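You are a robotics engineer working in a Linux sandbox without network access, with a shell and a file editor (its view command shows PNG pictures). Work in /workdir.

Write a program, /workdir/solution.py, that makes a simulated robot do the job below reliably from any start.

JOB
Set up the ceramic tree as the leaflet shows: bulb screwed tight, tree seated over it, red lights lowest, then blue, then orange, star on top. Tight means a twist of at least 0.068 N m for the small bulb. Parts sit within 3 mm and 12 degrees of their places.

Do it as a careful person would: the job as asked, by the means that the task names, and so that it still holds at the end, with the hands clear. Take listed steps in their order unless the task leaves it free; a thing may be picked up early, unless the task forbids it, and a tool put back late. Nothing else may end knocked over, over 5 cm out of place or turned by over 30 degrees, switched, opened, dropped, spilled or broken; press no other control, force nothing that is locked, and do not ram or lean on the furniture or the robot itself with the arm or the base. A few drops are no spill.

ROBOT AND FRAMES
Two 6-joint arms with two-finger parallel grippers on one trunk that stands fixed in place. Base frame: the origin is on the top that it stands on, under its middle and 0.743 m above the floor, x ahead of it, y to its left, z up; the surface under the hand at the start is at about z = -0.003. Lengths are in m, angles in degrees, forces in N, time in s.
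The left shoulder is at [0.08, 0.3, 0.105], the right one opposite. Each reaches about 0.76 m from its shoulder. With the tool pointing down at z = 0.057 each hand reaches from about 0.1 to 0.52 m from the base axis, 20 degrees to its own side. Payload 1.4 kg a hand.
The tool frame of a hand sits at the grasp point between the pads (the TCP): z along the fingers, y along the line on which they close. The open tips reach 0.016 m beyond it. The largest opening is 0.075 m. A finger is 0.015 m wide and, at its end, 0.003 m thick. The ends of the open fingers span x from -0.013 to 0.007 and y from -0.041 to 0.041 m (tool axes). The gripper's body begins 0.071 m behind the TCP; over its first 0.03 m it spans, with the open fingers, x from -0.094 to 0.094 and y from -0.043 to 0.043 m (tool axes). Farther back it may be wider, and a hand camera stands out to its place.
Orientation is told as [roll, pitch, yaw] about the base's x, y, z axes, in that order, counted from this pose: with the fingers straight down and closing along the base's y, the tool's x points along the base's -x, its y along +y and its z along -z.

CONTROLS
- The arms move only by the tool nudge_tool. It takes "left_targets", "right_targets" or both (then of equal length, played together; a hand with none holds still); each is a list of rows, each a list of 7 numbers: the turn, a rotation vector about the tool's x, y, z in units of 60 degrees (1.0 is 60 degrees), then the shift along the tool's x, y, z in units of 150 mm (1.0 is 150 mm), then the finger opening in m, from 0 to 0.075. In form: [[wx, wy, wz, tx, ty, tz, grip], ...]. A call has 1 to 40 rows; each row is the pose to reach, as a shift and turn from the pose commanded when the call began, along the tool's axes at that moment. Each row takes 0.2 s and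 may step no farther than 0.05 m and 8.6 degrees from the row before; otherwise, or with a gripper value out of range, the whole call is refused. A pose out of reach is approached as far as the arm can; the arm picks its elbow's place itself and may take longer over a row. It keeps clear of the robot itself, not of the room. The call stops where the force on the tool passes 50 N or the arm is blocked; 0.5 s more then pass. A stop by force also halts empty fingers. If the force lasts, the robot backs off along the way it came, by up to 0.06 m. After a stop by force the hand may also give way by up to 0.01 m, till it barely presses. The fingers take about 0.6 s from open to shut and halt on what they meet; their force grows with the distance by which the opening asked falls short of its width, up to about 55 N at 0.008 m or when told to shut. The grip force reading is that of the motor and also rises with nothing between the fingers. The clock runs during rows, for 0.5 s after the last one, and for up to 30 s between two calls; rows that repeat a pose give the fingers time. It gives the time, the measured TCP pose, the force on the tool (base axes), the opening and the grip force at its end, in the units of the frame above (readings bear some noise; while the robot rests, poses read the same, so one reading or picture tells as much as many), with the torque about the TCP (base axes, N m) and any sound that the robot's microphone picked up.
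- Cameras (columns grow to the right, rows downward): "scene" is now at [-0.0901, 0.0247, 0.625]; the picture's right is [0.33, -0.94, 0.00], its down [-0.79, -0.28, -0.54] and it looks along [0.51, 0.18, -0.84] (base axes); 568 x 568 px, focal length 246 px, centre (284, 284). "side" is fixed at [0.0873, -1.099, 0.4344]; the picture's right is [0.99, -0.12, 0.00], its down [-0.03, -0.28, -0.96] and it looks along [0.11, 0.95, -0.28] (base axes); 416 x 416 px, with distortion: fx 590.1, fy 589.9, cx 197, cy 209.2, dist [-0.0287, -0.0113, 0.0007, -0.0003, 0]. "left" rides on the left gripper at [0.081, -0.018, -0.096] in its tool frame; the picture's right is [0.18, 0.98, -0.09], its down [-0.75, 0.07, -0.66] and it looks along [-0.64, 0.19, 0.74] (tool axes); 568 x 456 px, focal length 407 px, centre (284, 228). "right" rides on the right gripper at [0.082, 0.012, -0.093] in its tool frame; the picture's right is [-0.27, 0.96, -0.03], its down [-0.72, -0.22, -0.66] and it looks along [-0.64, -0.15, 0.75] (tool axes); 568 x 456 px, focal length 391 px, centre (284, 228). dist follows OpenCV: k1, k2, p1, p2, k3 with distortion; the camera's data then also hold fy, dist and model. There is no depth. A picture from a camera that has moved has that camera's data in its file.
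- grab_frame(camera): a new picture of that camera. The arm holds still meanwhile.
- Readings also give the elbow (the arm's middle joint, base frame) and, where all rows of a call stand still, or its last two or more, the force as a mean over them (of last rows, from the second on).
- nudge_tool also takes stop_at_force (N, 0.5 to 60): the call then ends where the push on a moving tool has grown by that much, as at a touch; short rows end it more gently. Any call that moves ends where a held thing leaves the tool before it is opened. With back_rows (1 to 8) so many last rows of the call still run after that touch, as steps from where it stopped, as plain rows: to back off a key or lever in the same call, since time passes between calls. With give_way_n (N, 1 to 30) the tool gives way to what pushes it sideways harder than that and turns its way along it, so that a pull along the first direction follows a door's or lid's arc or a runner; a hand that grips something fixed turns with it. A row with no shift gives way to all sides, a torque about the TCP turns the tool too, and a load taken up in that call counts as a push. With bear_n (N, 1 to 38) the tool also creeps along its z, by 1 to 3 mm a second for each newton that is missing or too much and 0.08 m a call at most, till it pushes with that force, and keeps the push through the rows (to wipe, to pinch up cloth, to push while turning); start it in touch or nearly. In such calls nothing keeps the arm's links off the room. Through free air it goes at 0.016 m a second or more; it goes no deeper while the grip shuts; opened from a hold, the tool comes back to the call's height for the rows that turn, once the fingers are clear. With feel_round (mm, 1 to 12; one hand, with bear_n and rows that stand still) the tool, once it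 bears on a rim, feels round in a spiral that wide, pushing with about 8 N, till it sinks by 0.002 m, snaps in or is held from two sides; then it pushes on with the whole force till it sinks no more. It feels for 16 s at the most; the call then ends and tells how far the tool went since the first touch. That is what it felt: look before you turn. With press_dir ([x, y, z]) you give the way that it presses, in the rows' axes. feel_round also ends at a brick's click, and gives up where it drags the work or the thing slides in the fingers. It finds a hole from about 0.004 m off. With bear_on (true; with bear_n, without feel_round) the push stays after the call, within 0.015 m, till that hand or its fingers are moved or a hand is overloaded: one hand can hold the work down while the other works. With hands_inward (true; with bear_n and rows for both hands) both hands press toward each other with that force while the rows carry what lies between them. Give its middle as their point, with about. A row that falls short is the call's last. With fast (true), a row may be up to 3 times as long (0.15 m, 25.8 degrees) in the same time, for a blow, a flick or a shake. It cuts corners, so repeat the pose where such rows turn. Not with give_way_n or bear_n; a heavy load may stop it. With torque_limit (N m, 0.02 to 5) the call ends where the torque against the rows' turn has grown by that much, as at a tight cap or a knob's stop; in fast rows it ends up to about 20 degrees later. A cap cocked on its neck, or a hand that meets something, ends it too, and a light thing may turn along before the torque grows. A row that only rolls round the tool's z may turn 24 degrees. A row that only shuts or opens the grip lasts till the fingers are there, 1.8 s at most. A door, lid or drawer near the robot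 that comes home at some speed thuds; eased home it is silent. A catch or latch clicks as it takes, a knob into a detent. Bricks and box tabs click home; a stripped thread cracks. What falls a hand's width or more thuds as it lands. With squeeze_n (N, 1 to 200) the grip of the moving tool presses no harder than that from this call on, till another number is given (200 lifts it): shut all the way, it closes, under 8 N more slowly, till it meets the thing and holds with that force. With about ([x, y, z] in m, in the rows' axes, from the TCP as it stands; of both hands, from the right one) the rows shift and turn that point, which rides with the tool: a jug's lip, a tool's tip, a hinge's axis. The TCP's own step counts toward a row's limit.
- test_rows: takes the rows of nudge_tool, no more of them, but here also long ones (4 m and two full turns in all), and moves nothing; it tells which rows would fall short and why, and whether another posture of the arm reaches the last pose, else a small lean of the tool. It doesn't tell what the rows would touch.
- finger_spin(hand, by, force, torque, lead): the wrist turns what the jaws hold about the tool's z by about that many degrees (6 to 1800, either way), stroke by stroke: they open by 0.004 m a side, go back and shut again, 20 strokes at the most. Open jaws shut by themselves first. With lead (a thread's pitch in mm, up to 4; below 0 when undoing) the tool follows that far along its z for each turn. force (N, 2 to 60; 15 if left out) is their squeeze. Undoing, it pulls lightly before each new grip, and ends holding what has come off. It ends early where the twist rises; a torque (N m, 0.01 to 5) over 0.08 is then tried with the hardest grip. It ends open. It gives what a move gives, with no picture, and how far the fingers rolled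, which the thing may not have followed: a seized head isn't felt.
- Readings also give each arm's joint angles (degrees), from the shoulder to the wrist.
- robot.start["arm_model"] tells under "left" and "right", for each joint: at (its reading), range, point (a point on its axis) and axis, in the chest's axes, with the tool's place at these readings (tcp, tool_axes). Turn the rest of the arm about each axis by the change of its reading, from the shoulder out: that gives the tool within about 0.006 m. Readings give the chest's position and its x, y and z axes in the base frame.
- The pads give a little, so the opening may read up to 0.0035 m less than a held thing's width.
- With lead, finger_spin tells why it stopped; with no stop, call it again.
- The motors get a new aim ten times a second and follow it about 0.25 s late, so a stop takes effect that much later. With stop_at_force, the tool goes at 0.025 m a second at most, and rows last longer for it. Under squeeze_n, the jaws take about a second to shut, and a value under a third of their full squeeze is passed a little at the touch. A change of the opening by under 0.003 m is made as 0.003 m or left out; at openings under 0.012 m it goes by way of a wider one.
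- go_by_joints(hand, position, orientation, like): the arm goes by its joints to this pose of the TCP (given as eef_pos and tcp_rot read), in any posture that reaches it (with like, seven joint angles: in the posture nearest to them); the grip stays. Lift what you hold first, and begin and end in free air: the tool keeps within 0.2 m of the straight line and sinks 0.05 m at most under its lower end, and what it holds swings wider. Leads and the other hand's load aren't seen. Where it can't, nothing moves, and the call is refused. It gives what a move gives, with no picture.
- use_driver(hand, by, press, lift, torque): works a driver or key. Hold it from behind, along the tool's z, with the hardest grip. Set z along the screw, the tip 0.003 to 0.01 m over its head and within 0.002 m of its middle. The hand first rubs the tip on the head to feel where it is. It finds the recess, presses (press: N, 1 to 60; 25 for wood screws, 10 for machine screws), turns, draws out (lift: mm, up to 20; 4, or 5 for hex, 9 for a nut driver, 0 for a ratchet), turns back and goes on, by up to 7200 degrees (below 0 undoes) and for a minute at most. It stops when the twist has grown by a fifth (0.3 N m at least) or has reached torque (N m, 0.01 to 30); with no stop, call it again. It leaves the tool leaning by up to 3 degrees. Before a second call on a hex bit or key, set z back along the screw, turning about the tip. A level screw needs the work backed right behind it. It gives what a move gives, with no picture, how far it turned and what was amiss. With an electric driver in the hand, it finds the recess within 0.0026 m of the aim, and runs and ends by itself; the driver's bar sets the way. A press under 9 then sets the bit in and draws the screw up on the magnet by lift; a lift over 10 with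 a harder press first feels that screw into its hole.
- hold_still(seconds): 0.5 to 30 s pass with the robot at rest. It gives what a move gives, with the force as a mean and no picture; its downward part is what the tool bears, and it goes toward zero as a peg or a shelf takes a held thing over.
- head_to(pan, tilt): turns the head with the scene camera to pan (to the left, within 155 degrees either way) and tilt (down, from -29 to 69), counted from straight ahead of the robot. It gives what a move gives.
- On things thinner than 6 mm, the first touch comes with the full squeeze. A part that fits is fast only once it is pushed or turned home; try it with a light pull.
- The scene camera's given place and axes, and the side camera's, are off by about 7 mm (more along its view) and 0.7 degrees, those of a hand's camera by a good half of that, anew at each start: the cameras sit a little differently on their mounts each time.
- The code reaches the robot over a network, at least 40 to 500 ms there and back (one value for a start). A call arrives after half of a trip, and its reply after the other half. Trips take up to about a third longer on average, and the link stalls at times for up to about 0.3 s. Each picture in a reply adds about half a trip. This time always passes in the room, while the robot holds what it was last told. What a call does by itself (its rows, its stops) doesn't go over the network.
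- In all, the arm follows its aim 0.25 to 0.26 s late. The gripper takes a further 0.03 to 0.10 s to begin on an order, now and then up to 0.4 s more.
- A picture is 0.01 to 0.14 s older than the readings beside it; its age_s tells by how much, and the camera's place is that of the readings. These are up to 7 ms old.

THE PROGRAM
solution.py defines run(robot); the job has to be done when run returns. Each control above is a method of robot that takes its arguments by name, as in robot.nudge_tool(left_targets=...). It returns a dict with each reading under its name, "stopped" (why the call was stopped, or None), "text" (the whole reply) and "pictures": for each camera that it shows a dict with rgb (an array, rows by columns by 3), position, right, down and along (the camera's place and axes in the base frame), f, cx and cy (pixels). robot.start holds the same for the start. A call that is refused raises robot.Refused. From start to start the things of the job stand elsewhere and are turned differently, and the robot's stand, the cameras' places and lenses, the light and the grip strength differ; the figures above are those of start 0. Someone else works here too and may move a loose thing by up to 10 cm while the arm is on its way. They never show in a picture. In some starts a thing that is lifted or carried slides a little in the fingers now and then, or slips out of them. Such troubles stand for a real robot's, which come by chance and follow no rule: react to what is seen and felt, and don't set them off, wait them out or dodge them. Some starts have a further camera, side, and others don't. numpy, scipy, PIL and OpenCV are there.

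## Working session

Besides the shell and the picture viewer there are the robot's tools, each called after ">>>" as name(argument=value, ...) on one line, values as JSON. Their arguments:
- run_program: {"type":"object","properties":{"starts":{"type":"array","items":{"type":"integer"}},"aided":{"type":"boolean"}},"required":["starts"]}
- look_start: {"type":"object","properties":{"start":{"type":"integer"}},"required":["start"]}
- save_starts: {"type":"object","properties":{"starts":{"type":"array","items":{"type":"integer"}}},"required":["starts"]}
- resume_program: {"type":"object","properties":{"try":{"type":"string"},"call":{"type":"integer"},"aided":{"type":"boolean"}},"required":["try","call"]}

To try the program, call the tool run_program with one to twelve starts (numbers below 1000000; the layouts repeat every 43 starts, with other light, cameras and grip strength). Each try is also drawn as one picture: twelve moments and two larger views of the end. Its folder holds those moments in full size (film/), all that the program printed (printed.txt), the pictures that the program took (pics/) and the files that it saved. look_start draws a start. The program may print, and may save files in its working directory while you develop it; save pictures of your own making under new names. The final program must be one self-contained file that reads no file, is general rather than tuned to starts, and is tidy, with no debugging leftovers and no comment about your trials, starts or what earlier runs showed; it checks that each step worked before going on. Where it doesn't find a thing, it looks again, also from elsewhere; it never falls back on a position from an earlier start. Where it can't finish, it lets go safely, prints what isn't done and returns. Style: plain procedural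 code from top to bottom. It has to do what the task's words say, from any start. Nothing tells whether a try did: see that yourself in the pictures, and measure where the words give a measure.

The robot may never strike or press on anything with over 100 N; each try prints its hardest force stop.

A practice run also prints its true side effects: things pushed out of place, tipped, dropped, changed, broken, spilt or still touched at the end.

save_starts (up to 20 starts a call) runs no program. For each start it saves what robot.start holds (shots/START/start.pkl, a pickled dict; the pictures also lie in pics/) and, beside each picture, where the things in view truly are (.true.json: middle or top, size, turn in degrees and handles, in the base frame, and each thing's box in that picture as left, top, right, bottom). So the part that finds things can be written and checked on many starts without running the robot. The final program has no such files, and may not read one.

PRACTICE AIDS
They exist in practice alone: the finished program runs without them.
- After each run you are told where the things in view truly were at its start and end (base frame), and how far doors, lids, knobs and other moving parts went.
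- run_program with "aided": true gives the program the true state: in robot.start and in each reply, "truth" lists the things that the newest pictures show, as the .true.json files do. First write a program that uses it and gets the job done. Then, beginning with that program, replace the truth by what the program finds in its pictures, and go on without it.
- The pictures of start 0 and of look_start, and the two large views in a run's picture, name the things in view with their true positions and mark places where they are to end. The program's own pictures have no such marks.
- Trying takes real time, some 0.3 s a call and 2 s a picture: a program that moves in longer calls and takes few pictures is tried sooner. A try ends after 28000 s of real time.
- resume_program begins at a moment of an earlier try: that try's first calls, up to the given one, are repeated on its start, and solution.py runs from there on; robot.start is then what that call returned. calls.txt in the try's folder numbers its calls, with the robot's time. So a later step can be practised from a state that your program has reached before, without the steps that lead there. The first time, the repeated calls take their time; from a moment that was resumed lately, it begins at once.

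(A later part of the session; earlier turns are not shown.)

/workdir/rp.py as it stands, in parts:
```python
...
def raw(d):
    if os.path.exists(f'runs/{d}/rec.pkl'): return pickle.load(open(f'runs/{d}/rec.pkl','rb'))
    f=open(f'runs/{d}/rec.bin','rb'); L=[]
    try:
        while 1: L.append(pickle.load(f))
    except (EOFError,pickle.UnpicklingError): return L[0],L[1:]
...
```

>>> run_program(starts=[2,4,7,23,6,10,11,14,16,17])

```text
start 2: the program ran to its end; ended at 1441 s after 827 calls; force stops 0; side effects: none; picture: runs/025_start2/film.png
truly, at the start (base frame, m): tree base middle [0.291, 0.012, 0.017], turned 98.0 degrees; ceramic tree middle [0.191, 0.14, 0.088], turned 90.0 degrees; peg light middle [0.367, -0.207, 0.02], turned 14.0 degrees; peg light middle [0.438, -0.131, 0.015], turned 165.0 degrees; peg light middle [0.359, -0.166, 0.02], turned -154.0 degrees; peg light middle [0.343, -0.297, 0.02], turned 7.0 degrees; peg light middle [0.319, -0.141, 0.015], turned -78.0 degrees; peg light middle [0.277, -0.183, 0.02], turned -57.0 degrees; peg light middle [0.415, -0.343, 0.002], turned 10.0 degrees; peg light middle [0.231, -0.166, 0.015], turned -178.0 degrees; peg light middle [0.302, -0.305, 0.02], turned 43.0 degrees; peg light middle [0.326, -0.216, 0.02], turned 22.0 degrees; peg light middle [0.318, -0.175, 0.02], turned 123.0 degrees; peg light middle [0.349, -0.333, 0.015], turned 4.0 degrees; star middle [0.425, -0.238, 0.031], turned -106.0 degrees; small bulb middle [0.408, -0.156, 0.026], turned -73.0 degrees
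truly, at the end (base frame, m): tree base middle [0.29, 0.013, 0.017], turned 97.0 degrees; ceramic tree middle [0.29, 0.012, 0.117], turned 97.0 degrees; peg light middle [0.234, 0.055, 0.052], turned 15.0 degrees; peg light middle [0.247, -0.044, 0.052], turned -151.0 degrees; peg light middle [0.333, 0.068, 0.052], turned 117.0 degrees; peg light middle [0.346, -0.031, 0.052], turned -35.0 degrees; peg light middle [0.297, -0.044, 0.097], turned -180.0 degrees; peg light middle [0.234, 0.004, 0.097], turned -18.0 degrees; peg light middle [0.346, 0.019, 0.097], turned -134.0 degrees; peg light middle [0.283, 0.068, 0.097], turned 118.0 degrees; peg light middle [0.323, -0.014, 0.142], turned 12.0 degrees; peg light middle [0.257, 0.037, 0.142], turned 13.0 degrees; peg light middle [0.316, 0.045, 0.142], turned 144.0 degrees; peg light middle [0.264, -0.021, 0.142], turned 137.0 degrees; star middle [0.29, 0.012, 0.229], turned -83.0 degrees; small bulb middle [0.29, 0.013, 0.052], turned 36.0 degrees
The tree is set up.

start 4: the program ran to its end; ended at 1616 s after 995 calls; force stops 0; side effects: none; picture: runs/025_start4/film.png
truly, at the start (base frame, m): tree base middle [0.29, 0.067, 0.017], turned 16.0 degrees; ceramic tree middle [0.325, 0.265, 0.085], turned 172.0 degrees; peg light middle [0.184, -0.099, 0.02], turned 83.0 degrees; peg light middle [0.214, -0.184, 0.02], turned 83.0 degrees; peg light middle [0.259, -0.149, 0.02], turned 83.0 degrees; peg light middle [0.145, -0.248, 0.015], turned 61.0 degrees; peg light middle [0.179, -0.139, 0.02], turned 83.0 degrees; peg light middle [0.221, -0.26, 0.015], turned 18.0 degrees; peg light middle [0.147, -0.081, 0.015], turned -132.0 degrees; peg light middle [0.174,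 -0.179, 0.02], turned 83.0 degrees; peg light middle [0.181, -0.259, 0.015], turned 113.0 degrees; peg light middle [0.219, -0.144, 0.02], turned 83.0 degrees; peg light middle [0.348, -0.129, 0.015], turned -175.0 degrees; peg light middle [0.254, -0.189, 0.02], turned 83.0 degrees; star middle [0.302, -0.194, 0.031], turned -97.0 degrees; small bulb middle [0.312, -0.115, 0.026], turned 83.0 degrees
truly, at the end (base frame, m): tree base middle [0.29, 0.067, 0.017], turned 16.0 degrees; ceramic tree middle [0.29, 0.066, 0.114], turned 106.0 degrees; peg light middle [0.257, 0.007, 0.051], turned 128.0 degrees; peg light middle [0.322, 0.125, 0.051], turned -1.0 degrees; peg light middle [0.23, 0.098, 0.051], turned 86.0 degrees; peg light middle [0.349, 0.034, 0.051], turned 21.0 degrees; peg light middle [0.341, 0.082, 0.094], turned -62.0 degrees; peg light middle [0.305, 0.014, 0.094], turned 39.0 degrees; peg light middle [0.274, 0.119, 0.094], turned 148.0 degrees; peg light middle [0.237, 0.051, 0.094], turned -41.0 degrees; peg light middle [0.271, 0.031, 0.137], turned 67.0 degrees; peg light middle [0.309, 0.101, 0.137], turned 129.0 degrees; peg light middle [0.254, 0.086, 0.137], turned -178.0 degrees; peg light middle [0.325, 0.047, 0.137], turned 109.0 degrees; star middle [0.29, 0.067, 0.221], turned -74.0 degrees; small bulb middle [0.29, 0.067, 0.051], turned -123.0 degrees
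The tree is set up.

start 7: the program ran to its end; ended at 1264 s after 808 calls; force stops 0; side effects: none; picture: runs/025_start7/film.png
truly, at the start (base frame, m): tree base middle [0.361, 0.168, 0.019], turned 125.0 degrees; ceramic tree middle [0.308, 0.36, 0.089], turned -103.0 degrees; peg light middle [0.209, -0.051, 0.022], turned -126.0 degrees; peg light middle [0.249, -0.062, 0.022], turned 66.0 degrees; peg light middle [0.384, -0.049, 0.017], turned 49.0 degrees; peg light middle [0.219, -0.012, 0.022], turned 76.0 degrees; peg light middle [0.234, -0.134, 0.017], turned -19.0 degrees; peg light middle [0.229, 0.028, 0.022], turned 93.0 degrees; peg light middle [0.221, 0.065, 0.017], turned 137.0 degrees; peg light middle [0.281, -0.152, 0.017], turned -4.0 degrees; peg light middle [0.323, -0.17, 0.004], turned 164.0 degrees; star middle [0.337, -0.084, 0.033], turned -62.0 degrees; small bulb middle [0.357, -0.004, 0.028], turned 152.0 degrees; tree leaflet middle [0.61, 0.206, 0.13], turned -110.0 degrees; air freshener can middle [0.501, -0.089, 0.106], turned -10.0 degrees; peg board middle [0.274, -0.047, 0.006], turned -104.0 degrees
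truly, at the end (base frame, m): tree base middle [0.36, 0.169, 0.019], turned 125.0 degrees; ceramic tree middle [0.361, 0.169, 0.118], turned 125.0 degrees; peg light middle [0.43, 0.157, 0.054], turned -118.0 degrees; peg light middle [0.374, 0.237, 0.054], turned 125.0 degrees; peg light middle [0.35, 0.1, 0.054], turned 170.0 degrees; peg light middle [0.293, 0.18, 0.054], turned -178.0 degrees; peg light middle [0.407, 0.201, 0.098], turned 102.0 degrees; peg light middle [0.329, 0.214, 0.098], turned 24.0 degrees; peg light middle [0.316, 0.136, 0.098], turned -61.0 degrees; peg light middle [0.394, 0.123, 0.098], turned 146.0 degrees; peg light middle [0.354, 0.128, 0.142], turned 124.0 degrees; peg light middle [0.368, 0.21, 0.142], turned 159.0 degrees; peg light middle [0.321, 0.176, 0.142], turned 91.0 degrees; peg light middle [0.402, 0.162, 0.142], turned -55.0 degrees; star middle [0.362, 0.169, 0.229], turned -55.0 degrees; small bulb middle [0.36, 0.169, 0.054], turned -176.0 degrees
truly, parts that move: yellow box lid flap turns from 90 (shut) to 0 (open) degrees: 0 at the start, 0 to 0 on the way, 0 at the end
The tree is set up.

start 23: the program ran to its end; ended at 1561 s after 1010 calls; force stops 0; side effects: none; picture: runs/025_start23/film.png
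truly, at the start (base frame, m): tree base middle [0.35, 0.136, 0.018], turned -17.0 degrees; ceramic tree middle [0.268, 0.368, 0.086], turned -59.0 degrees; peg light middle [0.361, -0.163, 0.016], turned 44.0 degrees; peg light middle [0.245, -0.115, 0.021], turned -32.0 degrees; peg light middle [0.278, -0.161, 0.021], turned -53.0 degrees; peg light middle [0.304, -0.205, 0.016], turned -26.0 degrees; peg light middle [0.263, -0.003, 0.016], turned -69.0 degrees; peg light middle [0.199, -0.147, 0.021], turned -16.0 degrees; peg light middle [0.292, -0.082, 0.021], turned -44.0 degrees; peg light middle [0.206, -0.108, 0.021], turned 82.0 degrees; peg light middle [0.259, -0.036, 0.021], turned -117.0 degrees; peg light middle [0.379, -0.021, 0.016], turned 10.0 degrees; peg light middle [0.301, -0.01, 0.016], turned -132.0 degrees; peg light middle [0.338, -0.207, 0.016], turned -140.0 degrees; star middle [0.333, -0.13, 0.032], turned -149.0 degrees; small bulb middle [0.227, -0.194, 0.008], turned -152.0 degrees
truly, at the end (base frame, m): tree base middle [0.351, 0.136, 0.018], turned -17.0 degrees; ceramic tree middle [0.351, 0.135, 0.115], turned -105.0 degrees; peg light middle [0.292, 0.101, 0.052], turned -104.0 degrees; peg light middle [0.41, 0.169, 0.052], turned -7.0 degrees; peg light middle [0.317, 0.194, 0.052], turned -95.0 degrees; peg light middle [0.384, 0.076, 0.052], turned 4.0 degrees; peg light middle [0.298, 0.149, 0.095], turned 6.0 degrees; peg light middle [0.365, 0.187, 0.095], turned -97.0 degrees; peg light middle [0.403, 0.121, 0.095], turned 36.0 degrees; peg light middle [0.336, 0.083, 0.095], turned 54.0 degrees; peg light middle [0.385, 0.155, 0.138], turned 148.0 degrees; peg light middle [0.331, 0.17, 0.138], turned -80.0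 degrees; peg light middle [0.37, 0.1, 0.138], turned -121.0 degrees; peg light middle [0.316, 0.115, 0.138], turned 163.0 degrees; star middle [0.351, 0.135, 0.223], turned -15.0 degrees; small bulb middle [0.351, 0.136, 0.052], turned 55.0 degrees
Mishap: the right hand can't reach
The tree is set up.

start 6: the program ran to its end; ended at 1257 s after 858 calls; force stops 0; side effects: none; picture: runs/025_start6/film.png
truly, at the start (base frame, m): tree base middle [0.224, 0.168, 0.02], turned -180.0 degrees; ceramic tree middle [0.34, 0.416, 0.09], turned 77.0 degrees; peg light middle [0.214, -0.079, 0.023], turned -21.0 degrees; peg light middle [0.235, -0.2, 0.018], turned -71.0 degrees; peg light middle [0.257, -0.004, 0.018], turned -110.0 degrees; peg light middle [0.25, -0.163, 0.023], turned 119.0 degrees; peg light middle [0.21, -0.161, 0.023], turned -117.0 degrees; peg light middle [0.257, -0.04, 0.023], turned 118.0 degrees; peg light middle [0.254, -0.081, 0.023], turned -152.0 degrees; peg light middle [0.207, -0.003, 0.018], turned -98.0 degrees; peg light middle [0.216, -0.038, 0.023], turned -38.0 degrees; peg light middle [0.343, -0.205, 0.018], turned 154.0 degrees; peg light middle [0.315, -0.005, 0.018], turned -11.0 degrees; peg light middle [0.291, -0.164, 0.023], turned -125.0 degrees; star middle [0.343, -0.126, 0.034], turned 87.0 degrees; small bulb middle [0.347, -0.045, 0.029], turned -24.0 degrees
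truly, at the end (base frame, m): tree base middle [0.223, 0.17, 0.02], turned -179.0 degrees; ceramic tree middle [0.223, 0.171, 0.119], turned 1.0 degrees; peg light middle [0.271, 0.22, 0.055], turned -149.0 degrees; peg light middle [0.272, 0.122, 0.055], turned -29.0 degrees; peg light middle [0.174, 0.121, 0.055], turned -129.0 degrees; peg light middle [0.173, 0.219, 0.055], turned 15.0 degrees; peg light middle [0.222, 0.226, 0.099], turned -38.0 degrees; peg light middle [0.223, 0.116, 0.099], turned 117.0 degrees; peg light middle [0.167, 0.17, 0.099], turned -76.0 degrees; peg light middle [0.278, 0.171, 0.099], turned 17.0 degrees; peg light middle [0.194, 0.141, 0.143], turned -113.0 degrees; peg light middle [0.252, 0.142, 0.143], turned 178.0 degrees; peg light middle [0.194, 0.199, 0.143], turned 19.0 degrees; peg light middle [0.251, 0.2, 0.143], turned -122.0 degrees; star middle [0.223, 0.171, 0.229], turned 91.0 degrees; small bulb middle [0.223, 0.17, 0.055], turned 92.0 degrees
The tree is set up.

start 10: the program ran to its end; ended at 1494 s after 913 calls; force stops 0; side effects: none; picture: runs/025_start10/film.png
truly, at the start (base frame, m): tree base middle [0.306, 0.176, 0.02], turned 66.0 degrees; ceramic tree middle [0.394, 0.333, 0.093], turned -78.0 degrees; peg light middle [0.214, 0.076, 0.004], turned 162.0 degrees; peg light middle [0.313, -0.145, 0.023], turned -12.0 degrees; peg light middle [0.261, -0.219, 0.004], turned -10.0 degrees; peg light middle [0.352, -0.146, 0.018], turned -57.0 degrees; peg light middle [0.229, -0.126, 0.023], turned -47.0 degrees; peg light middle [0.238, -0.084, 0.023], turned -163.0 degrees; peg light middle [0.28, -0.094, 0.023], turned -32.0 degrees; peg light middle [0.188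, -0.193, 0.004], turned 169.0 degrees; peg light middle [0.196, -0.075, 0.023], turned -12.0 degrees; peg light middle [0.332, -0.061, 0.023], turned 173.0 degrees; peg light middle [0.16, -0.023, 0.004], turned -102.0 degrees; peg light middle [0.184, 0.02, 0.018], turned -143.0 degrees; star middle [0.301, 0.0, 0.035], turned 144.0 degrees; small bulb middle [0.217, 0.019, 0.029], turned 61.0 degrees
truly, at the end (base frame, m): tree base middle [0.306, 0.176, 0.02], turned 66.0 degrees; ceramic tree middle [0.307, 0.176, 0.124], turned -113.0 degrees; peg light middle [0.375, 0.204, 0.057], turned -45.0 degrees; peg light middle [0.239, 0.148, 0.057], turned 160.0 degrees; peg light middle [0.334, 0.108, 0.057], turned 90.0 degrees; peg light middle [0.279, 0.244, 0.057], turned -124.0 degrees; peg light middle [0.252, 0.199, 0.103], turned -28.0 degrees; peg light middle [0.284, 0.122, 0.103], turned -97.0 degrees; peg light middle [0.33, 0.23, 0.103], turned -133.0 degrees; peg light middle [0.36, 0.154, 0.103], turned 57.0 degrees; peg light middle [0.323, 0.136, 0.149], turned 104.0 degrees; peg light middle [0.266, 0.16, 0.149], turned -113.0 degrees; peg light middle [0.347, 0.193, 0.149], turned 163.0 degrees; peg light middle [0.29, 0.216, 0.149], turned -167.0 degrees; star middle [0.307, 0.176, 0.24], turned 158.0 degrees; small bulb middle [0.306, 0.176, 0.056], turned 40.0 degrees
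The tree is set up.

start 11: the program ran to its end; ended at 1609 s after 961 calls; force stops 0; side effects: none; picture: runs/025_start11/film.png
truly, at the start (base frame, m): tree base middle [0.254, 0.212, 0.016], turned -33.0 degrees; ceramic tree middle [0.276, 0.494, 0.084], turned -160.0 degrees; peg light middle [0.175, -0.081, 0.019], turned -67.0 degrees; peg light middle [0.218, -0.044, 0.019], turned -70.0 degrees; peg light middle [0.316, -0.128, 0.014], turned 163.0 degrees; peg light middle [0.215, -0.084, 0.019], turned 27.0 degrees; peg light middle [0.181, -0.001, 0.019], turned 66.0 degrees; peg light middle [0.342, -0.051, 0.014], turned 170.0 degrees; peg light middle [0.337, -0.09, 0.014], turned 10.0 degrees; peg light middle [0.25, -0.144, 0.014], turned -174.0 degrees; peg light middle [0.184, 0.039, 0.019], turned -70.0 degrees; peg light middle [0.28, 0.064, 0.014], turned -56.0 degrees; peg light middle [0.164, -0.117, 0.014], turned -174.0 degrees; star middle [0.307, -0.05, 0.03], turned -118.0 degrees; small bulb middle [0.313, 0.03, 0.025], turned -138.0 degrees; tree leaflet middle [0.524, 0.095, 0.128], turned -101.0 degrees
truly, at the end (base frame, m): tree base middle [0.252, 0.211, 0.016], turned -33.0 degrees; ceramic tree middle [0.251, 0.211, 0.113], turned 147.0 degrees; peg light middle [0.237, 0.278, 0.05], turned 98.0 degrees; peg light middle [0.318, 0.225, 0.05], turned 107.0 degrees; peg light middle [0.265, 0.145, 0.05], turned 174.0 degrees; peg light middle [0.185, 0.197, 0.05], turned 38.0 degrees; peg light middle [0.281, 0.257, 0.093], turned -132.0 degrees; peg light middle [0.222, 0.165, 0.093], turned 140.0 degrees; peg light middle [0.297, 0.181, 0.093], turned 138.0 degrees; peg light middle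 [0.206, 0.241, 0.093], turned 106.0 degrees; peg light middle [0.259, 0.172, 0.136], turned -70.0 degrees; peg light middle [0.243, 0.251, 0.136], turned -150.0 degrees; peg light middle [0.212, 0.203, 0.136], turned -104.0 degrees; peg light middle [0.291, 0.219, 0.136], turned -51.0 degrees; star middle [0.251, 0.211, 0.221], turned -33.0 degrees; small bulb middle [0.252, 0.211, 0.05], turned -79.0 degrees
Mishap: the tree is not seen where it was
Mishap: the red is not seen where it was
Mishap: the red is not seen where it was
Mishap: the red is not seen where it was
The tree is set up.

start 14: the program ran to its end; ended at 1542 s after 998 calls; force stops 0; side effects: none; picture: runs/025_start14/film.png
truly, at the start (base frame, m): tree base middle [0.288, 0.15, 0.021], turned -164.0 degrees; ceramic tree middle [0.303, 0.419, 0.095], turned -123.0 degrees; peg light middle [0.291, -0.008, 0.024], turned 148.0 degrees; peg light middle [0.335, -0.2, 0.006], turned 1.0 degrees; peg light middle [0.293, -0.051, 0.024], turned 16.0 degrees; peg light middle [0.205, -0.01, 0.024], turned 55.0 degrees; peg light middle [0.41, -0.046, 0.006], turned -41.0 degrees; peg light middle [0.254, 0.048, 0.006], turned 3.0 degrees; peg light middle [0.251, -0.139, 0.024], turned 80.0 degrees; peg light middle [0.234, -0.214, 0.006], turned 179.0 degrees; peg light middle [0.208, -0.141, 0.024], turned 162.0 degrees; peg light middle [0.321, -0.199, 0.006], turned -2.0 degrees; peg light middle [0.295, -0.138, 0.024], turned 49.0 degrees; peg light middle [0.403, -0.143, 0.006], turned 98.0 degrees; star middle [0.346, -0.094, 0.036], turned 87.0 degrees; small bulb middle [0.344, -0.007, 0.031], turned -105.0 degrees
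truly, at the end (base frame, m): tree base middle [0.288, 0.15, 0.021], turned -164.0 degrees; ceramic tree middle [0.287, 0.149, 0.126], turned -163.0 degrees; peg light middle [0.223, 0.184, 0.059], turned -146.0 degrees; peg light middle [0.352, 0.115, 0.059], turned -159.0 degrees; peg light middle [0.253, 0.084, 0.059], turned -110.0 degrees; peg light middle [0.322, 0.214, 0.059], turned 98.0 degrees; peg light middle [0.304, 0.093, 0.105], turned 129.0 degrees; peg light middle [0.27, 0.205, 0.105], turned 138.0 degrees; peg light middle [0.344, 0.167, 0.105], turned -52.0 degrees; peg light middle [0.231, 0.132, 0.105], turned -113.0 degrees; peg light middle [0.267, 0.111, 0.152], turned -114.0 degrees; peg light middle [0.325, 0.129, 0.152], turned -110.0 degrees; peg light middle [0.249, 0.17, 0.152], turned 156.0 degrees; peg light middle [0.308, 0.188, 0.152], turned 26.0 degrees; star middle [0.288, 0.149, 0.243], turned 108.0 degrees; small bulb middle [0.288, 0.15, 0.058], turned -18.0 degrees
Mishap: the tree is not seen where it was
The tree is set up.

start 16: the program ran to its end; ended at 1490 s after 789 calls; force stops 0; side effects: none; picture: runs/025_start16/film.png
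truly, at the start (base frame, m): tree base middle [0.284, 0.246, 0.014], turned 136.0 degrees; ceramic tree middle [0.205, 0.495, 0.086], turned -97.0 degrees; peg light middle [0.208, 0.106, 0.012], turned -39.0 degrees; peg light middle [0.415, -0.058, 0.012], turned -123.0 degrees; peg light middle [0.326, 0.048, 0.017], turned 161.0 degrees; peg light middle [0.3, -0.043, 0.017], turned -72.0 degrees; peg light middle [0.285, 0.041, 0.017], turned -62.0 degrees; peg light middle [0.277, 0.082, 0.017], turned 124.0 degrees; peg light middle [0.283, 0.121, 0.012], turned 158.0 degrees; peg light middle [0.362, 0.133, 0.012], turned 4.0 degrees; peg light middle [0.258, -0.05, 0.017], turned -151.0 degrees; peg light middle [0.243, 0.033, 0.017], turned -162.0 degrees; peg light middle [0.319, 0.09, 0.017], turned -158.0 degrees; peg light middle [0.326, -0.072, 0.012], turned -129.0 degrees; star middle [0.384, 0.016, 0.028], turned -39.0 degrees; small bulb middle [0.369, 0.099, 0.023], turned 33.0 degrees
truly, at the end (base frame, m): tree base middle [0.284, 0.246, 0.014], turned 135.0 degrees; ceramic tree middle [0.284, 0.246, 0.116], turned -134.0 degrees; peg light middle [0.356, 0.247, 0.05], turned 64.0 degrees; peg light middle [0.286, 0.174, 0.05], turned -140.0 degrees; peg light middle [0.283, 0.317, 0.05], turned -121.0 degrees; peg light middle [0.213, 0.244, 0.05], turned -49.0 degrees; peg light middle [0.243, 0.286, 0.095], turned -149.0 degrees; peg light middle [0.324, 0.287, 0.095], turned -14.0 degrees; peg light middle [0.326, 0.207, 0.095], turned -158.0 degrees; peg light middle [0.245, 0.205, 0.095], turned -53.0 degrees; peg light middle [0.327, 0.247, 0.141], turned -89.0 degrees; peg light middle [0.242, 0.245, 0.141], turned -25.0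 degrees; peg light middle [0.283, 0.288, 0.141], turned -173.0 degrees; peg light middle [0.285, 0.204, 0.141], turned -140.0 degrees; star middle [0.284, 0.246, 0.23], turned -45.0 degrees; small bulb middle [0.284, 0.246, 0.05], turned 68.0 degrees
The tree is set up.

start 17: the program ran to its end; ended at 3070 s after 1955 calls; force stops 0; side effects: none; picture: runs/025_start17/film.png
truly, at the start (base frame, m): tree base middle [0.333, 0.203, 0.019], turned -59.0 degrees; ceramic tree middle [0.557, 0.305, 0.09], turned -86.0 degrees; peg light middle [0.207, 0.012, 0.022], turned 112.0 degrees; peg light middle [0.214, -0.153, 0.017], turned 102.0 degrees; peg light middle [0.327, -0.007, 0.017], turned 121.0 degrees; peg light middle [0.262, -0.111, 0.017], turned -51.0 degrees; peg light middle [0.238, 0.142, 0.004], turned 136.0 degrees; peg light middle [0.239, 0.04, 0.022], turned 11.0 degrees; peg light middle [0.21, 0.071, 0.022], turned 78.0 degrees; peg light middle [0.148, 0.015, 0.022], turned -160.0 degrees; peg light middle [0.173, -0.126, 0.017], turned -128.0 degrees; peg light middle [0.173, -0.076, 0.022], turned 21.0 degrees; peg light middle [0.283, 0.07, 0.004], turned -50.0 degrees; peg light middle [0.136, -0.088, 0.017], turned 106.0 degrees; star middle [0.238, -0.085, 0.033], turned 169.0 degrees; small bulb middle [0.301, -0.029, 0.028], turned -63.0 degrees
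truly, at the end (base frame, m): tree base middle [0.331, 0.204, 0.019], turned -62.0 degrees; ceramic tree middle [0.331, 0.204, 0.121], turned -151.0 degrees; peg light middle [0.4, 0.185, 0.055], turned 90.0 degrees; peg light middle [0.351, 0.273, 0.055], turned 47.0 degrees; peg light middle [0.264, 0.224, 0.055], turned 55.0 degrees; peg light middle [0.312, 0.136, 0.055], turned -72.0 degrees; peg light middle [0.303, 0.254, 0.1], turned -27.0 degrees; peg light middle [0.282, 0.177, 0.1], turned -158.0 degrees; peg light middle [0.359, 0.154, 0.1], turned 143.0 degrees; peg light middle [0.381, 0.232, 0.1], turned 15.0 degrees; peg light middle [0.291, 0.216, 0.145], turned -34.0 degrees; peg light middle [0.371, 0.193, 0.145], turned -160.0 degrees; peg light middle [0.343, 0.245, 0.145], turned 136.0 degrees; peg light middle [0.32, 0.164, 0.145], turned 131.0 degrees; star middle [0.332, 0.205, 0.234], turned 120.0 degrees; small bulb middle [0.331, 0.204, 0.055], turned 13.0 degrees
Mishap: the bulb does not get tight
Mishap: the red is not seen where it was
The tree is set up.
```

```bash
cd /workdir; for d in runs/025_*; do echo "$d $(grep -c stroke $d/log.txt) strokes; last: $(grep stroke $d/log.txt | tail -1 | cut -d' ' -f4-); RIM $(grep -c RIM $d/log.txt) moves $(grep -c ' move ' $d/log.txt) $(tail -1 $d/log.txt | cut -d' ' -f4-)"; done; grep -n "stroke\|TROUBLE\|move bulb\|put bulb\|settle" runs/025_start17/log.txt | cut -c1-130 | head -90
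```

```text
runs/025_start10 9 strokes; last: stroke 1065 squeeze 19.6 twist 0.209 idle 0.02 height 29.4; RIM 0 moves 18 size 1.033 table -3.7 real 1912 cpu 225
runs/025_start11 8 strokes; last: stroke 840 squeeze 22 twist 0.145 idle 0.0188 height 29.6; RIM 0 moves 20 size 0.963 table -5.1 real 1946 cpu 226
runs/025_start14 8 strokes; last: stroke 1110 squeeze 10 twist 0.126 idle 0.02 height 29.3; RIM 0 moves 20 size 1.042 table -1.2 real 1898 cpu 259
runs/025_start16 8 strokes; last: stroke 968 squeeze 14 twist 0.158 idle 0.0263 height 29.2; RIM 0 moves 15 size 1.014 table -7.4 real 1808 cpu 203
runs/025_start17 66 strokes; last: stroke 870 squeeze 28 twist 0.129 idle 0.0275 height 29.1; RIM 0 moves 19 size 1.008 table -3.7 real 3572 cpu 239
runs/025_start2 7 strokes; last: stroke 968 squeeze 10 twist 0.2 idle 0.0287 height 29.6; RIM 1 moves 15 size 0.995 table -5.4 real 1777 cpu 207
runs/025_start23 13 strokes; last: stroke 1192 squeeze 27.4 twist 0.133 idle 0.02 height 29.6; RIM 0 moves 18 size 0.962 table -4.0 real 1989 cpu 216
runs/025_start4 18 strokes; last: stroke 1342 squeeze 28 twist 0.165 idle 0.0312 height 29.4; RIM 0 moves 15 size 0.960 table -4.8 real 2012 cpu 209
runs/025_start6 10 strokes; last: stroke 975 squeeze 27.4 twist 0.19 idle 0.0238 height 29.7; RIM 0 moves 15 size 0.980 table -1.3 real 1652 cpu 185
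runs/025_start7 7 strokes; last: stroke 938 squeeze 10 twist 0.151 idle 0.0213 height 29.4; RIM 0 moves 15 size 0.985 table -2.9 real 1596 cpu 202
5:18 29s p8 settle base left 36
6:20 34s p9 settle base left 35
7:22 39s p10 settle tree left 6
8:24 44s p11 settle tree left 5
9:26 49s p12 settle board left -137
10:28 53s p13 settle board left -137
26:55 122s p23 move bulb 47 left ('bulb', 0) cost 0.000947 lean 0
32:85 165s p35 put bulb [0.0,0.0,0.8,-0.1,0.2,0.2]
35:112 211s p39 stroke 150 squeeze 6 twist 0.0225 idle 0.0375 height 36.2
37:124 234s p41 stroke 300 squeeze 6 twist -0.0325 idle 0.0375 height 35.2
39:135 257s p43 stroke 450 squeeze 6 twist 0.0025 idle 0.0375 height 34.2
41:147 280s p45 stroke 600 squeeze 6 twist 0.0025 idle 0.0375 height 33.1
43:158 303s p47 stroke 750 squeeze 6 twist -0.0125 idle 0.0375 height 32.1
45:170 327s p49 stroke 900 squeeze 6 twist -0.0025 idle 0.0375 height 31
47:181 349s p51 stroke 1050 squeeze 6 twist 0.0125 idle 0.0375 height 30
49:200 380s p53 stroke 1132 squeeze 10 twist 0.0525 idle 0.0375 height 29.6
51:217 406s p55 stroke 1162 squeeze 14 twist 0.0312 idle 0.0375 height 29.5
53:236 433s p57 stroke 1222 squeeze 10 twist 0.015 idle 0.0375 height 29.5
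55:254 459s p59 stroke 1282 squeeze 13 twist 0.095 idle 0.0375 height 29.4
57:271 485s p61 stroke 1312 squeeze 18.2 twist 0.107 idle 0.0375 height 29.3
59:288 509s p63 stroke 1342 squeeze 25.5 twist 0.0525 idle 0.0375 height 29.3
61:305 534s p65 stroke 1372 squeeze 28 twist 0.114 idle 0.0375 height 29.4
63:323 560s p67 stroke 1402 squeeze 28 twist 0.0737 idle 0.0375 height 29.4
65:340 584s p69 stroke 1432 squeeze 28 twist 0.109 idle 0.0375 height 29.3
67:358 610s p71 stroke 1462 squeeze 28 twist 0.09 idle 0.0375 height 29.3
69:375 635s p73 stroke 1492 squeeze 28 twist 0.1 idle 0.0375 height 29.3
71:392 660s p75 stroke 1522 squeeze 28 twist 0.0762 idle 0.0375 height 29.4
73:410 686s p77 stroke 1552 squeeze 28 twist 0.08 idle 0.0375 height 29.3
75:427 710s p79 stroke 1582 squeeze 28 twist 0.0638 idle 0.0375 height 29.3
77:444 736s p81 stroke 1612 squeeze 28 twist 0.095 idle 0.0375 height 29.2
79:464 764s p83 stroke 1642 squeeze 28 twist 0.0875 idle 0.0375 height 29.2
81:481 788s p85 stroke 1672 squeeze 28 twist 0.095 idle 0.0375 height 29.2
83:499 814s p87 stroke 1702 squeeze 28 twist 0.101 idle 0.0375 height 29.2
85:516 839s p89 stroke 1732 squeeze 28 twist 0.0675 idle 0.0375 height 29.2
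87:534 866s p91 stroke 1762 squeeze 28 twist 0.0963 idle 0.0375 height 29.2
89:551 890s p93 stroke 1792 squeeze 28 twist 0.106 idle 0.0375 height 29.2
91:568 915s p95 stroke 1822 squeeze 28 twist 0.109 idle 0.0375 height 29.2
93:585 940s p97 stroke 1852 squeeze 28 twist 0.0787 idle 0.0375 height 29.2
95:603 966s p99 stroke 1882 squeeze 28 twist 0.0788 idle 0.0375 height 29.1
97:620 991s p101 stroke 1912 squeeze 28 twist 0.0875 idle 0.0375 height 29.2
99:638 1018s p103 stroke 1942 squeeze 28 twist 0.0963 idle 0.0375 height 29.2
101:656 1044s p105 stroke 1972 squeeze 28 twist 0.0587 idle 0.0375 height 29.2
103:676 1072s p107 stroke 2002 squeeze 28 twist 0.0813 idle 0.0375 height 29.1
105:694 1098s p109 stroke 2033 squeeze 28 twist 0.101 idle 0.0375 height 29.1
107:712 1124s p111 stroke 2063 squeeze 28 twist 0.106 idle 0.0375 height 29.1
109:729 1149s p113 stroke 2093 squeeze 28 twist 0.095 idle 0.0375 height 29.1
111:746 1174s p115 stroke 2123 squeeze 28 twist 0.0712 idle 0.0375 height 29.1
113:763 1199s p117 stroke 2153 squeeze 28 twist 0.0975 idle 0.0375 height 29.1
114:764 1202s p117 TROUBLE the bulb does not get tight
118:805 1266s p124 stroke 60 squeeze 6 twist 0.02 idle 0.0275 height 29.4
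120:814 1281s p126 stroke 120 squeeze 10 twist 0.0275 idle 0.0275 height 29.3
122:831 1307s p128 stroke 180 squeeze 10 twist 0.0513 idle 0.0275 height 29.2
124:848 1331s p130 stroke 210 squeeze 14 twist 0.095 idle 0.0275 height 29.1
126:866 1357s p132 stroke 240 squeeze 19.6 twist 0.0625 idle 0.0275 height 29.1
128:883 1382s p134 stroke 270 squeeze 27.4 twist 0.111 idle 0.0275 height 29.1
130:901 1408s p136 stroke 300 squeeze 28 twist 0.085 idle 0.0275 height 29.1
132:918 1432s p138 stroke 330 squeeze 28 twist 0.0938 idle 0.0275 height 29.1
134:935 1456s p140 stroke 360 squeeze 28 twist 0.0825 idle 0.0275 height 29.1
136:952 1481s p142 stroke 390 squeeze 28 twist 0.075 idle 0.0275 height 29.1
138:970 1507s p144 stroke 420 squeeze 28 twist 0.101 idle 0.0275 height 29.2
140:987 1531s p146 stroke 450 squeeze 28 twist 0.0813 idle 0.0275 height 29.1
142:1004 1556s p148 stroke 480 squeeze 28 twist 0.0638 idle 0.0275 height 29.1
144:1022 1582s p150 stroke 510 squeeze 28 twist 0.0988 idle 0.0275 height 29.2
146:1039 1607s p152 stroke 540 squeeze 28 twist 0.08 idle 0.0275 height 29.1
148:1058 1633s p154 stroke 570 squeeze 28 twist 0.115 idle 0.0275 height 29.2
150:1075 1658s p156 stroke 600 squeeze 28 twist 0.118 idle 0.0275 height 29.1
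152:1092 1682s p158 stroke 630 squeeze 28 twist 0.105 idle 0.0275 height 29.1
154:1109 1707s p160 stroke 660 squeeze 28 twist 0.0675 idle 0.0275 height 29.2
156:1128 1734s p162 stroke 690 squeeze 28 twist 0.0725 idle 0.0275 height 29.1
158:1145 1759s p164 stroke 720 squeeze 28 twist 0.1 idle 0.0275 height 29.2
160:1162 1783s p166 stroke 750 squeeze 28 twist 0.08 idle 0.0275 height 29.2
162:1179 1808s p168 stroke 780 squeeze 28 twist 0.0875 idle 0.0275 height 29.1
164:1197 1834s p170 stroke 810 squeeze 28 twist 0.114 idle 0.0275 height 29.1
166:1214 1858s p172 stroke 840 squeeze 28 twist 0.085 idle 0.0275 height 29.2
168:1232 1884s p174 stroke 870 squeeze 28 twist 0.129 idle 0.0275 height 29.1
170:1236 1892s p175 settle base left 28
171:1238 1898s p176 settle base left 30
216:1462 2241s p267 TROUBLE the red is not seen where it was
```

```bash
cd /workdir && export OMP_NUM_THREADS=1 OPENBLAS_NUM_THREADS=1 && cat > t18.py <<'E'
from rp import *
st,L=raw(sys.argv[1]); a,b=int(sys.argv[2]),int(sys.argv[3]); line=''
for i,(n,k,o) in enumerate(L[a:b],a+1):
    if n=='nudge_tool':
        h='left' if 'left_targets' in k else 'right'
        if 'squeeze_n' in k: print(line); line='%d sq%.0f g%.0f w%.1f tz %.2f |'%(i,k['squeeze_n'],o[h+'_gripper_force'],o[h+'_gripper_width']*1000,o[h+'_ft_torque'][2])
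        elif k[h+'_targets'][0][6]==0: line+=' [%d rows g%.0f F%s tz %.2f]'%(len(k[h+'_targets']),o[h+'_gripper_force'],o[h+'_force'],o[h+'_ft_torque'][2])
        elif len(k[h+'_targets'])==1: line+=' open %.2f'%o[h+'_ft_torque'][2]
    elif n=='hold_still': line+=' %.0f'%(100*o[h+'_ft_torque'][2])
print(line)
E
python t18.py 025_start17 140 400; python t18.py 025_start4 150 340 | tail -12;  python t18.py 025_start2 100 200 | tail -4
```

```text
 [20 rows g6 F[1.5, -0.6, 4.8] tz 0.07] [7 rows g7 F[1.6, -1.6, 6.6] tz 0.04] 5 3 [3 rows g7 F[0.5, 0.6, 3.5] tz -0.02] open -0.02
151 sq6 g6 w21.0 tz -0.01 | [20 rows g6 F[2.6, -1.1, 5.8] tz 0.00] [7 rows g6 F[2.1, -0.8, 6.2] tz 0.02] 3 2 [3 rows g6 F[-0.4, 0.2, 2.4] tz -0.02] open -0.02
163 sq6 g6 w21.0 tz 0.01 | [20 rows g6 F[1.7, -1.1, 6.1] tz 0.03] [7 rows g7 F[1.4, -0.6, 4.6] tz 0.04] 4 3 [3 rows g7 F[-0.2, 0.1, 2.5] tz 0.01] open 0.02
174 sq6 g7 w21.0 tz -0.02 | [20 rows g7 F[-1.6, 0.0, 3.0] tz 0.05] [8 rows g7 F[2.5, 0.4, 5.3] tz 0.04] 4 6 [3 rows g7 F[0.6, 0.4, 3.0] tz 0.01] open 0.03
186 sq10 g11 w21.0 tz -0.07 | [18 rows g11 F[-0.8, 0.1, 4.3] tz 0.16] 17 8 15 6 5 8 11 14 9 4 [3 rows g11 F[0.2, 1.0, 2.0] tz 0.04] open -0.03
203 sq14 g16 w21.0 tz 0.00 | [10 rows g14 F[-0.7, -0.8, 8.7] tz 0.27] 15 15 15 13 9 6 3 3 3 3 [5 rows g14 F[0.6, -0.3, 1.2] tz -0.01] open 0.00
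222 sq10 g7 w21.0 tz -0.01 | [14 rows g8 F[-1.3, 0.1, 3.2] tz 0.10] 9 13 11 10 5 5 3 1 6 1 [3 rows g8 F[-0.3, 0.6, 0.9] tz 0.00] open -0.01
240 sq13 g17 w21.0 tz 0.01 | [14 rows g17 F[0.5, 1.2, 7.5] tz 0.33] 27 22 18 17 17 11 10 10 5 18 [4 rows g17 F[-1.7, 1.6, 2.6] tz 0.01] open -0.02
257 sq18 g17 w21.0 tz -0.01 | [12 rows g16 F[-0.8, -1.9, 10.9] tz 0.25] 16 19 9 14 20 15 11 14 18 15 [6 rows g16 F[-0.5, -0.4, 2.9] tz 0.08] open -0.01
274 sq25 g23 w21.0 tz -0.04 | [12 rows g22 F[-0.5, -0.5, 16.4] tz 0.31] 23 18 11 14 10 10 2 6 8 11 [7 rows g22 F[0.1, 0.4, 3.5] tz 0.00] open 0.00
291 sq28 g23 w21.0 tz -0.02 | [12 rows g30 F[-0.3, -1.4, 16.3] tz 0.48] 41 37 25 22 17 16 14 5 9 13 [7 rows g29 F[0.6, 1.3, 3.5] tz 0.06] open 0.03
309 sq28 g24 w21.0 tz -0.02 | [12 rows g29 F[0.2, -1.4, 15.7] tz 0.46] 35 29 24 20 14 13 2 5 7 4 [7 rows g29 F[0.0, 0.0, 2.9] tz 0.05] open 0.04
326 sq28 g24 w21.0 tz -0.03 | [12 rows g30 F[1.0, -2.0, 14.6] tz 0.49] 42 36 29 25 17 14 12 7 10 3 [7 rows g29 F[-0.7, -0.5, 3.1] tz 0.09] open 0.03
344 sq28 g24 w21.0 tz 0.01 | [12 rows g30 F[-1.4, 0.2, 16.2] tz 0.48] 43 36 19 17 13 17 9 9 10 8 [7 rows g29 F[-0.5, -0.6, 3.1] tz 0.02] open -0.01
361 sq28 g24 w21.0 tz -0.03 | [12 rows g29 F[0.9, -1.1, 15.3] tz 0.48] 41 29 24 22 19 11 6 11 5 12 [7 rows g28 F[0.3, -0.4, 3.5] tz 0.02] open 0.02
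378 sq28 g23 w21.0 tz 0.02 | [12 rows g29 F[-0.1, -1.3, 15.4] tz 0.47] 37 30 20 17 16 11 9 6 7 5 [7 rows g29 F[1.0, 1.0, 4.4] tz 0.08] open -0.01
396 sq28 g23 w21.0 tz -0.01 | [12 rows g29 F[0.1, -2.4, 14.4] tz 0.49] 36 27 22

155 sq6 g9 w19.7 tz -0.04 | [20 rows g9 F[0.5, -0.6, 5.4] tz 0.05] [6 rows g9 F[1.3, -0.9, 5.9] tz 0.02] 2 4 [3 rows g9 F[-0.8, -0.8, 1.4] tz 0.02] open -0.03
167 sq6 g7 w19.9 tz -0.03 | [20 rows g7 F[1.5, -1.5, 5.4] tz 0.01] [6 rows g7 F[0.8, -2.0, 6.8] tz 0.03] 3 5 [4 rows g7 F[-0.5, 0.9, 1.3] tz -0.02] open -0.02
179 sq10 g10 w19.9 tz -0.03 | [20 rows g11 F[0.6, -1.8, 7.7] tz 0.16] [5 rows g11 F[2.4, -0.8, 8.3] tz 0.15] 16 12 17 12 12 13 9 11 14 11 [4 rows g10 F[0.0, -0.3, 1.8] tz 0.04] open 0.01
199 sq14 g14 w19.9 tz 0.02 | [9 rows g13 F[-1.3, 0.7, 9.7] tz 0.16] 20 14 11 14 11 10 12 2 -2 -5 [4 rows g14 F[0.7, -0.9, 2.3] tz -0.04] open -0.01
219 sq10 g14 w20.1 tz 0.03 | [14 rows g10 F[1.4, -1.7, 7.6] tz 0.15] 11 10 5 13 9 10 10 8 8 14 [3 rows g10 F[-0.3, 0.0, 2.8] tz 0.03] open 0.01
237 sq14 g16 w19.9 tz -0.04 | [9 rows g15 F[-1.1, 0.5, 9.7] tz 0.19] 15 9 14 8 1 0 -1 -1 -6 -4 [4 rows g15 F[0.3, -1.2, 4.2] tz 0.00] open 0.00
255 sq10 g15 w19.9 tz -0.04 | [14 rows g11 F[2.2, -1.2, 7.1] tz 0.14] 11 9 8 6 7 5 6 7 7 6 [3 rows g11 F[0.7, -0.2, 2.0] tz 0.06] open -0.01
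273 sq10 g11 w20.1 tz -0.02 | [14 rows g11 F[2.1, -2.1, 7.3] tz 0.14] 10 12 14 10 13 12 9 11 12 10 [3 rows g11 F[0.9, -0.3, 3.2] tz 0.09] open 0.00
290 sq14 g15 w19.9 tz -0.04 | [9 rows g15 F[-0.6, 0.1, 7.9] tz 0.20] 12 17 18 13 11 16 15 15 13 11 [4 rows g14 F[0.3, -0.6, 2.4] tz -0.02] open -0.03
308 sq20 g16 w20.1 tz -0.07 | [9 rows g16 F[-0.9, -0.1, 11.2] tz 0.16] 11 19 13 14 18 15 18 14 14 8 [6 rows g16 F[-0.7, 2.3, 2.7] tz -0.01] open 0.02
326 sq27 g25 w20.1 tz -0.01 | [9 rows g23 F[-0.8, 0.0, 16.2] tz 0.39] 33 31 23 24 13 10 10 9 9 8 [6 rows g24 F[1.0, -1.1, 4.3] tz 0.03] open -0.04
163 sq6 g6 w20.7 tz -0.02 | [20 rows g6 F[1.4, -1.9, 6.4] tz 0.01] [6 rows g6 F[1.0, -1.4, 5.8] tz 0.03] 2 3 [4 rows g6 F[0.0, 0.6, 3.1] tz -0.04] open 0.00
175 sq6 g7 w21.1 tz -0.02 | [20 rows g6 F[1.6, -1.8, 4.8] tz 0.02] [6 rows g6 F[2.1, -1.4, 5.3] tz 0.06] 0 3 [4 rows g5 F[-0.6, -0.7, 3.3] tz 0.01] open 0.03
187 sq6 g10 w20.7 tz -0.03 | [20 rows g10 F[0.3, -2.4, 6.8] tz -0.01] [6 rows g10 F[0.4, -1.0, 7.5] tz 0.04] 3 2 [4 rows g10 F[-0.5, -0.2, 3.3] tz -0.02] open 0.01
199 sq6 g6 w21.1 tz -0.04 | [20 rows g10 F[1.7, -1.8, 4.4] tz 0.30]
```

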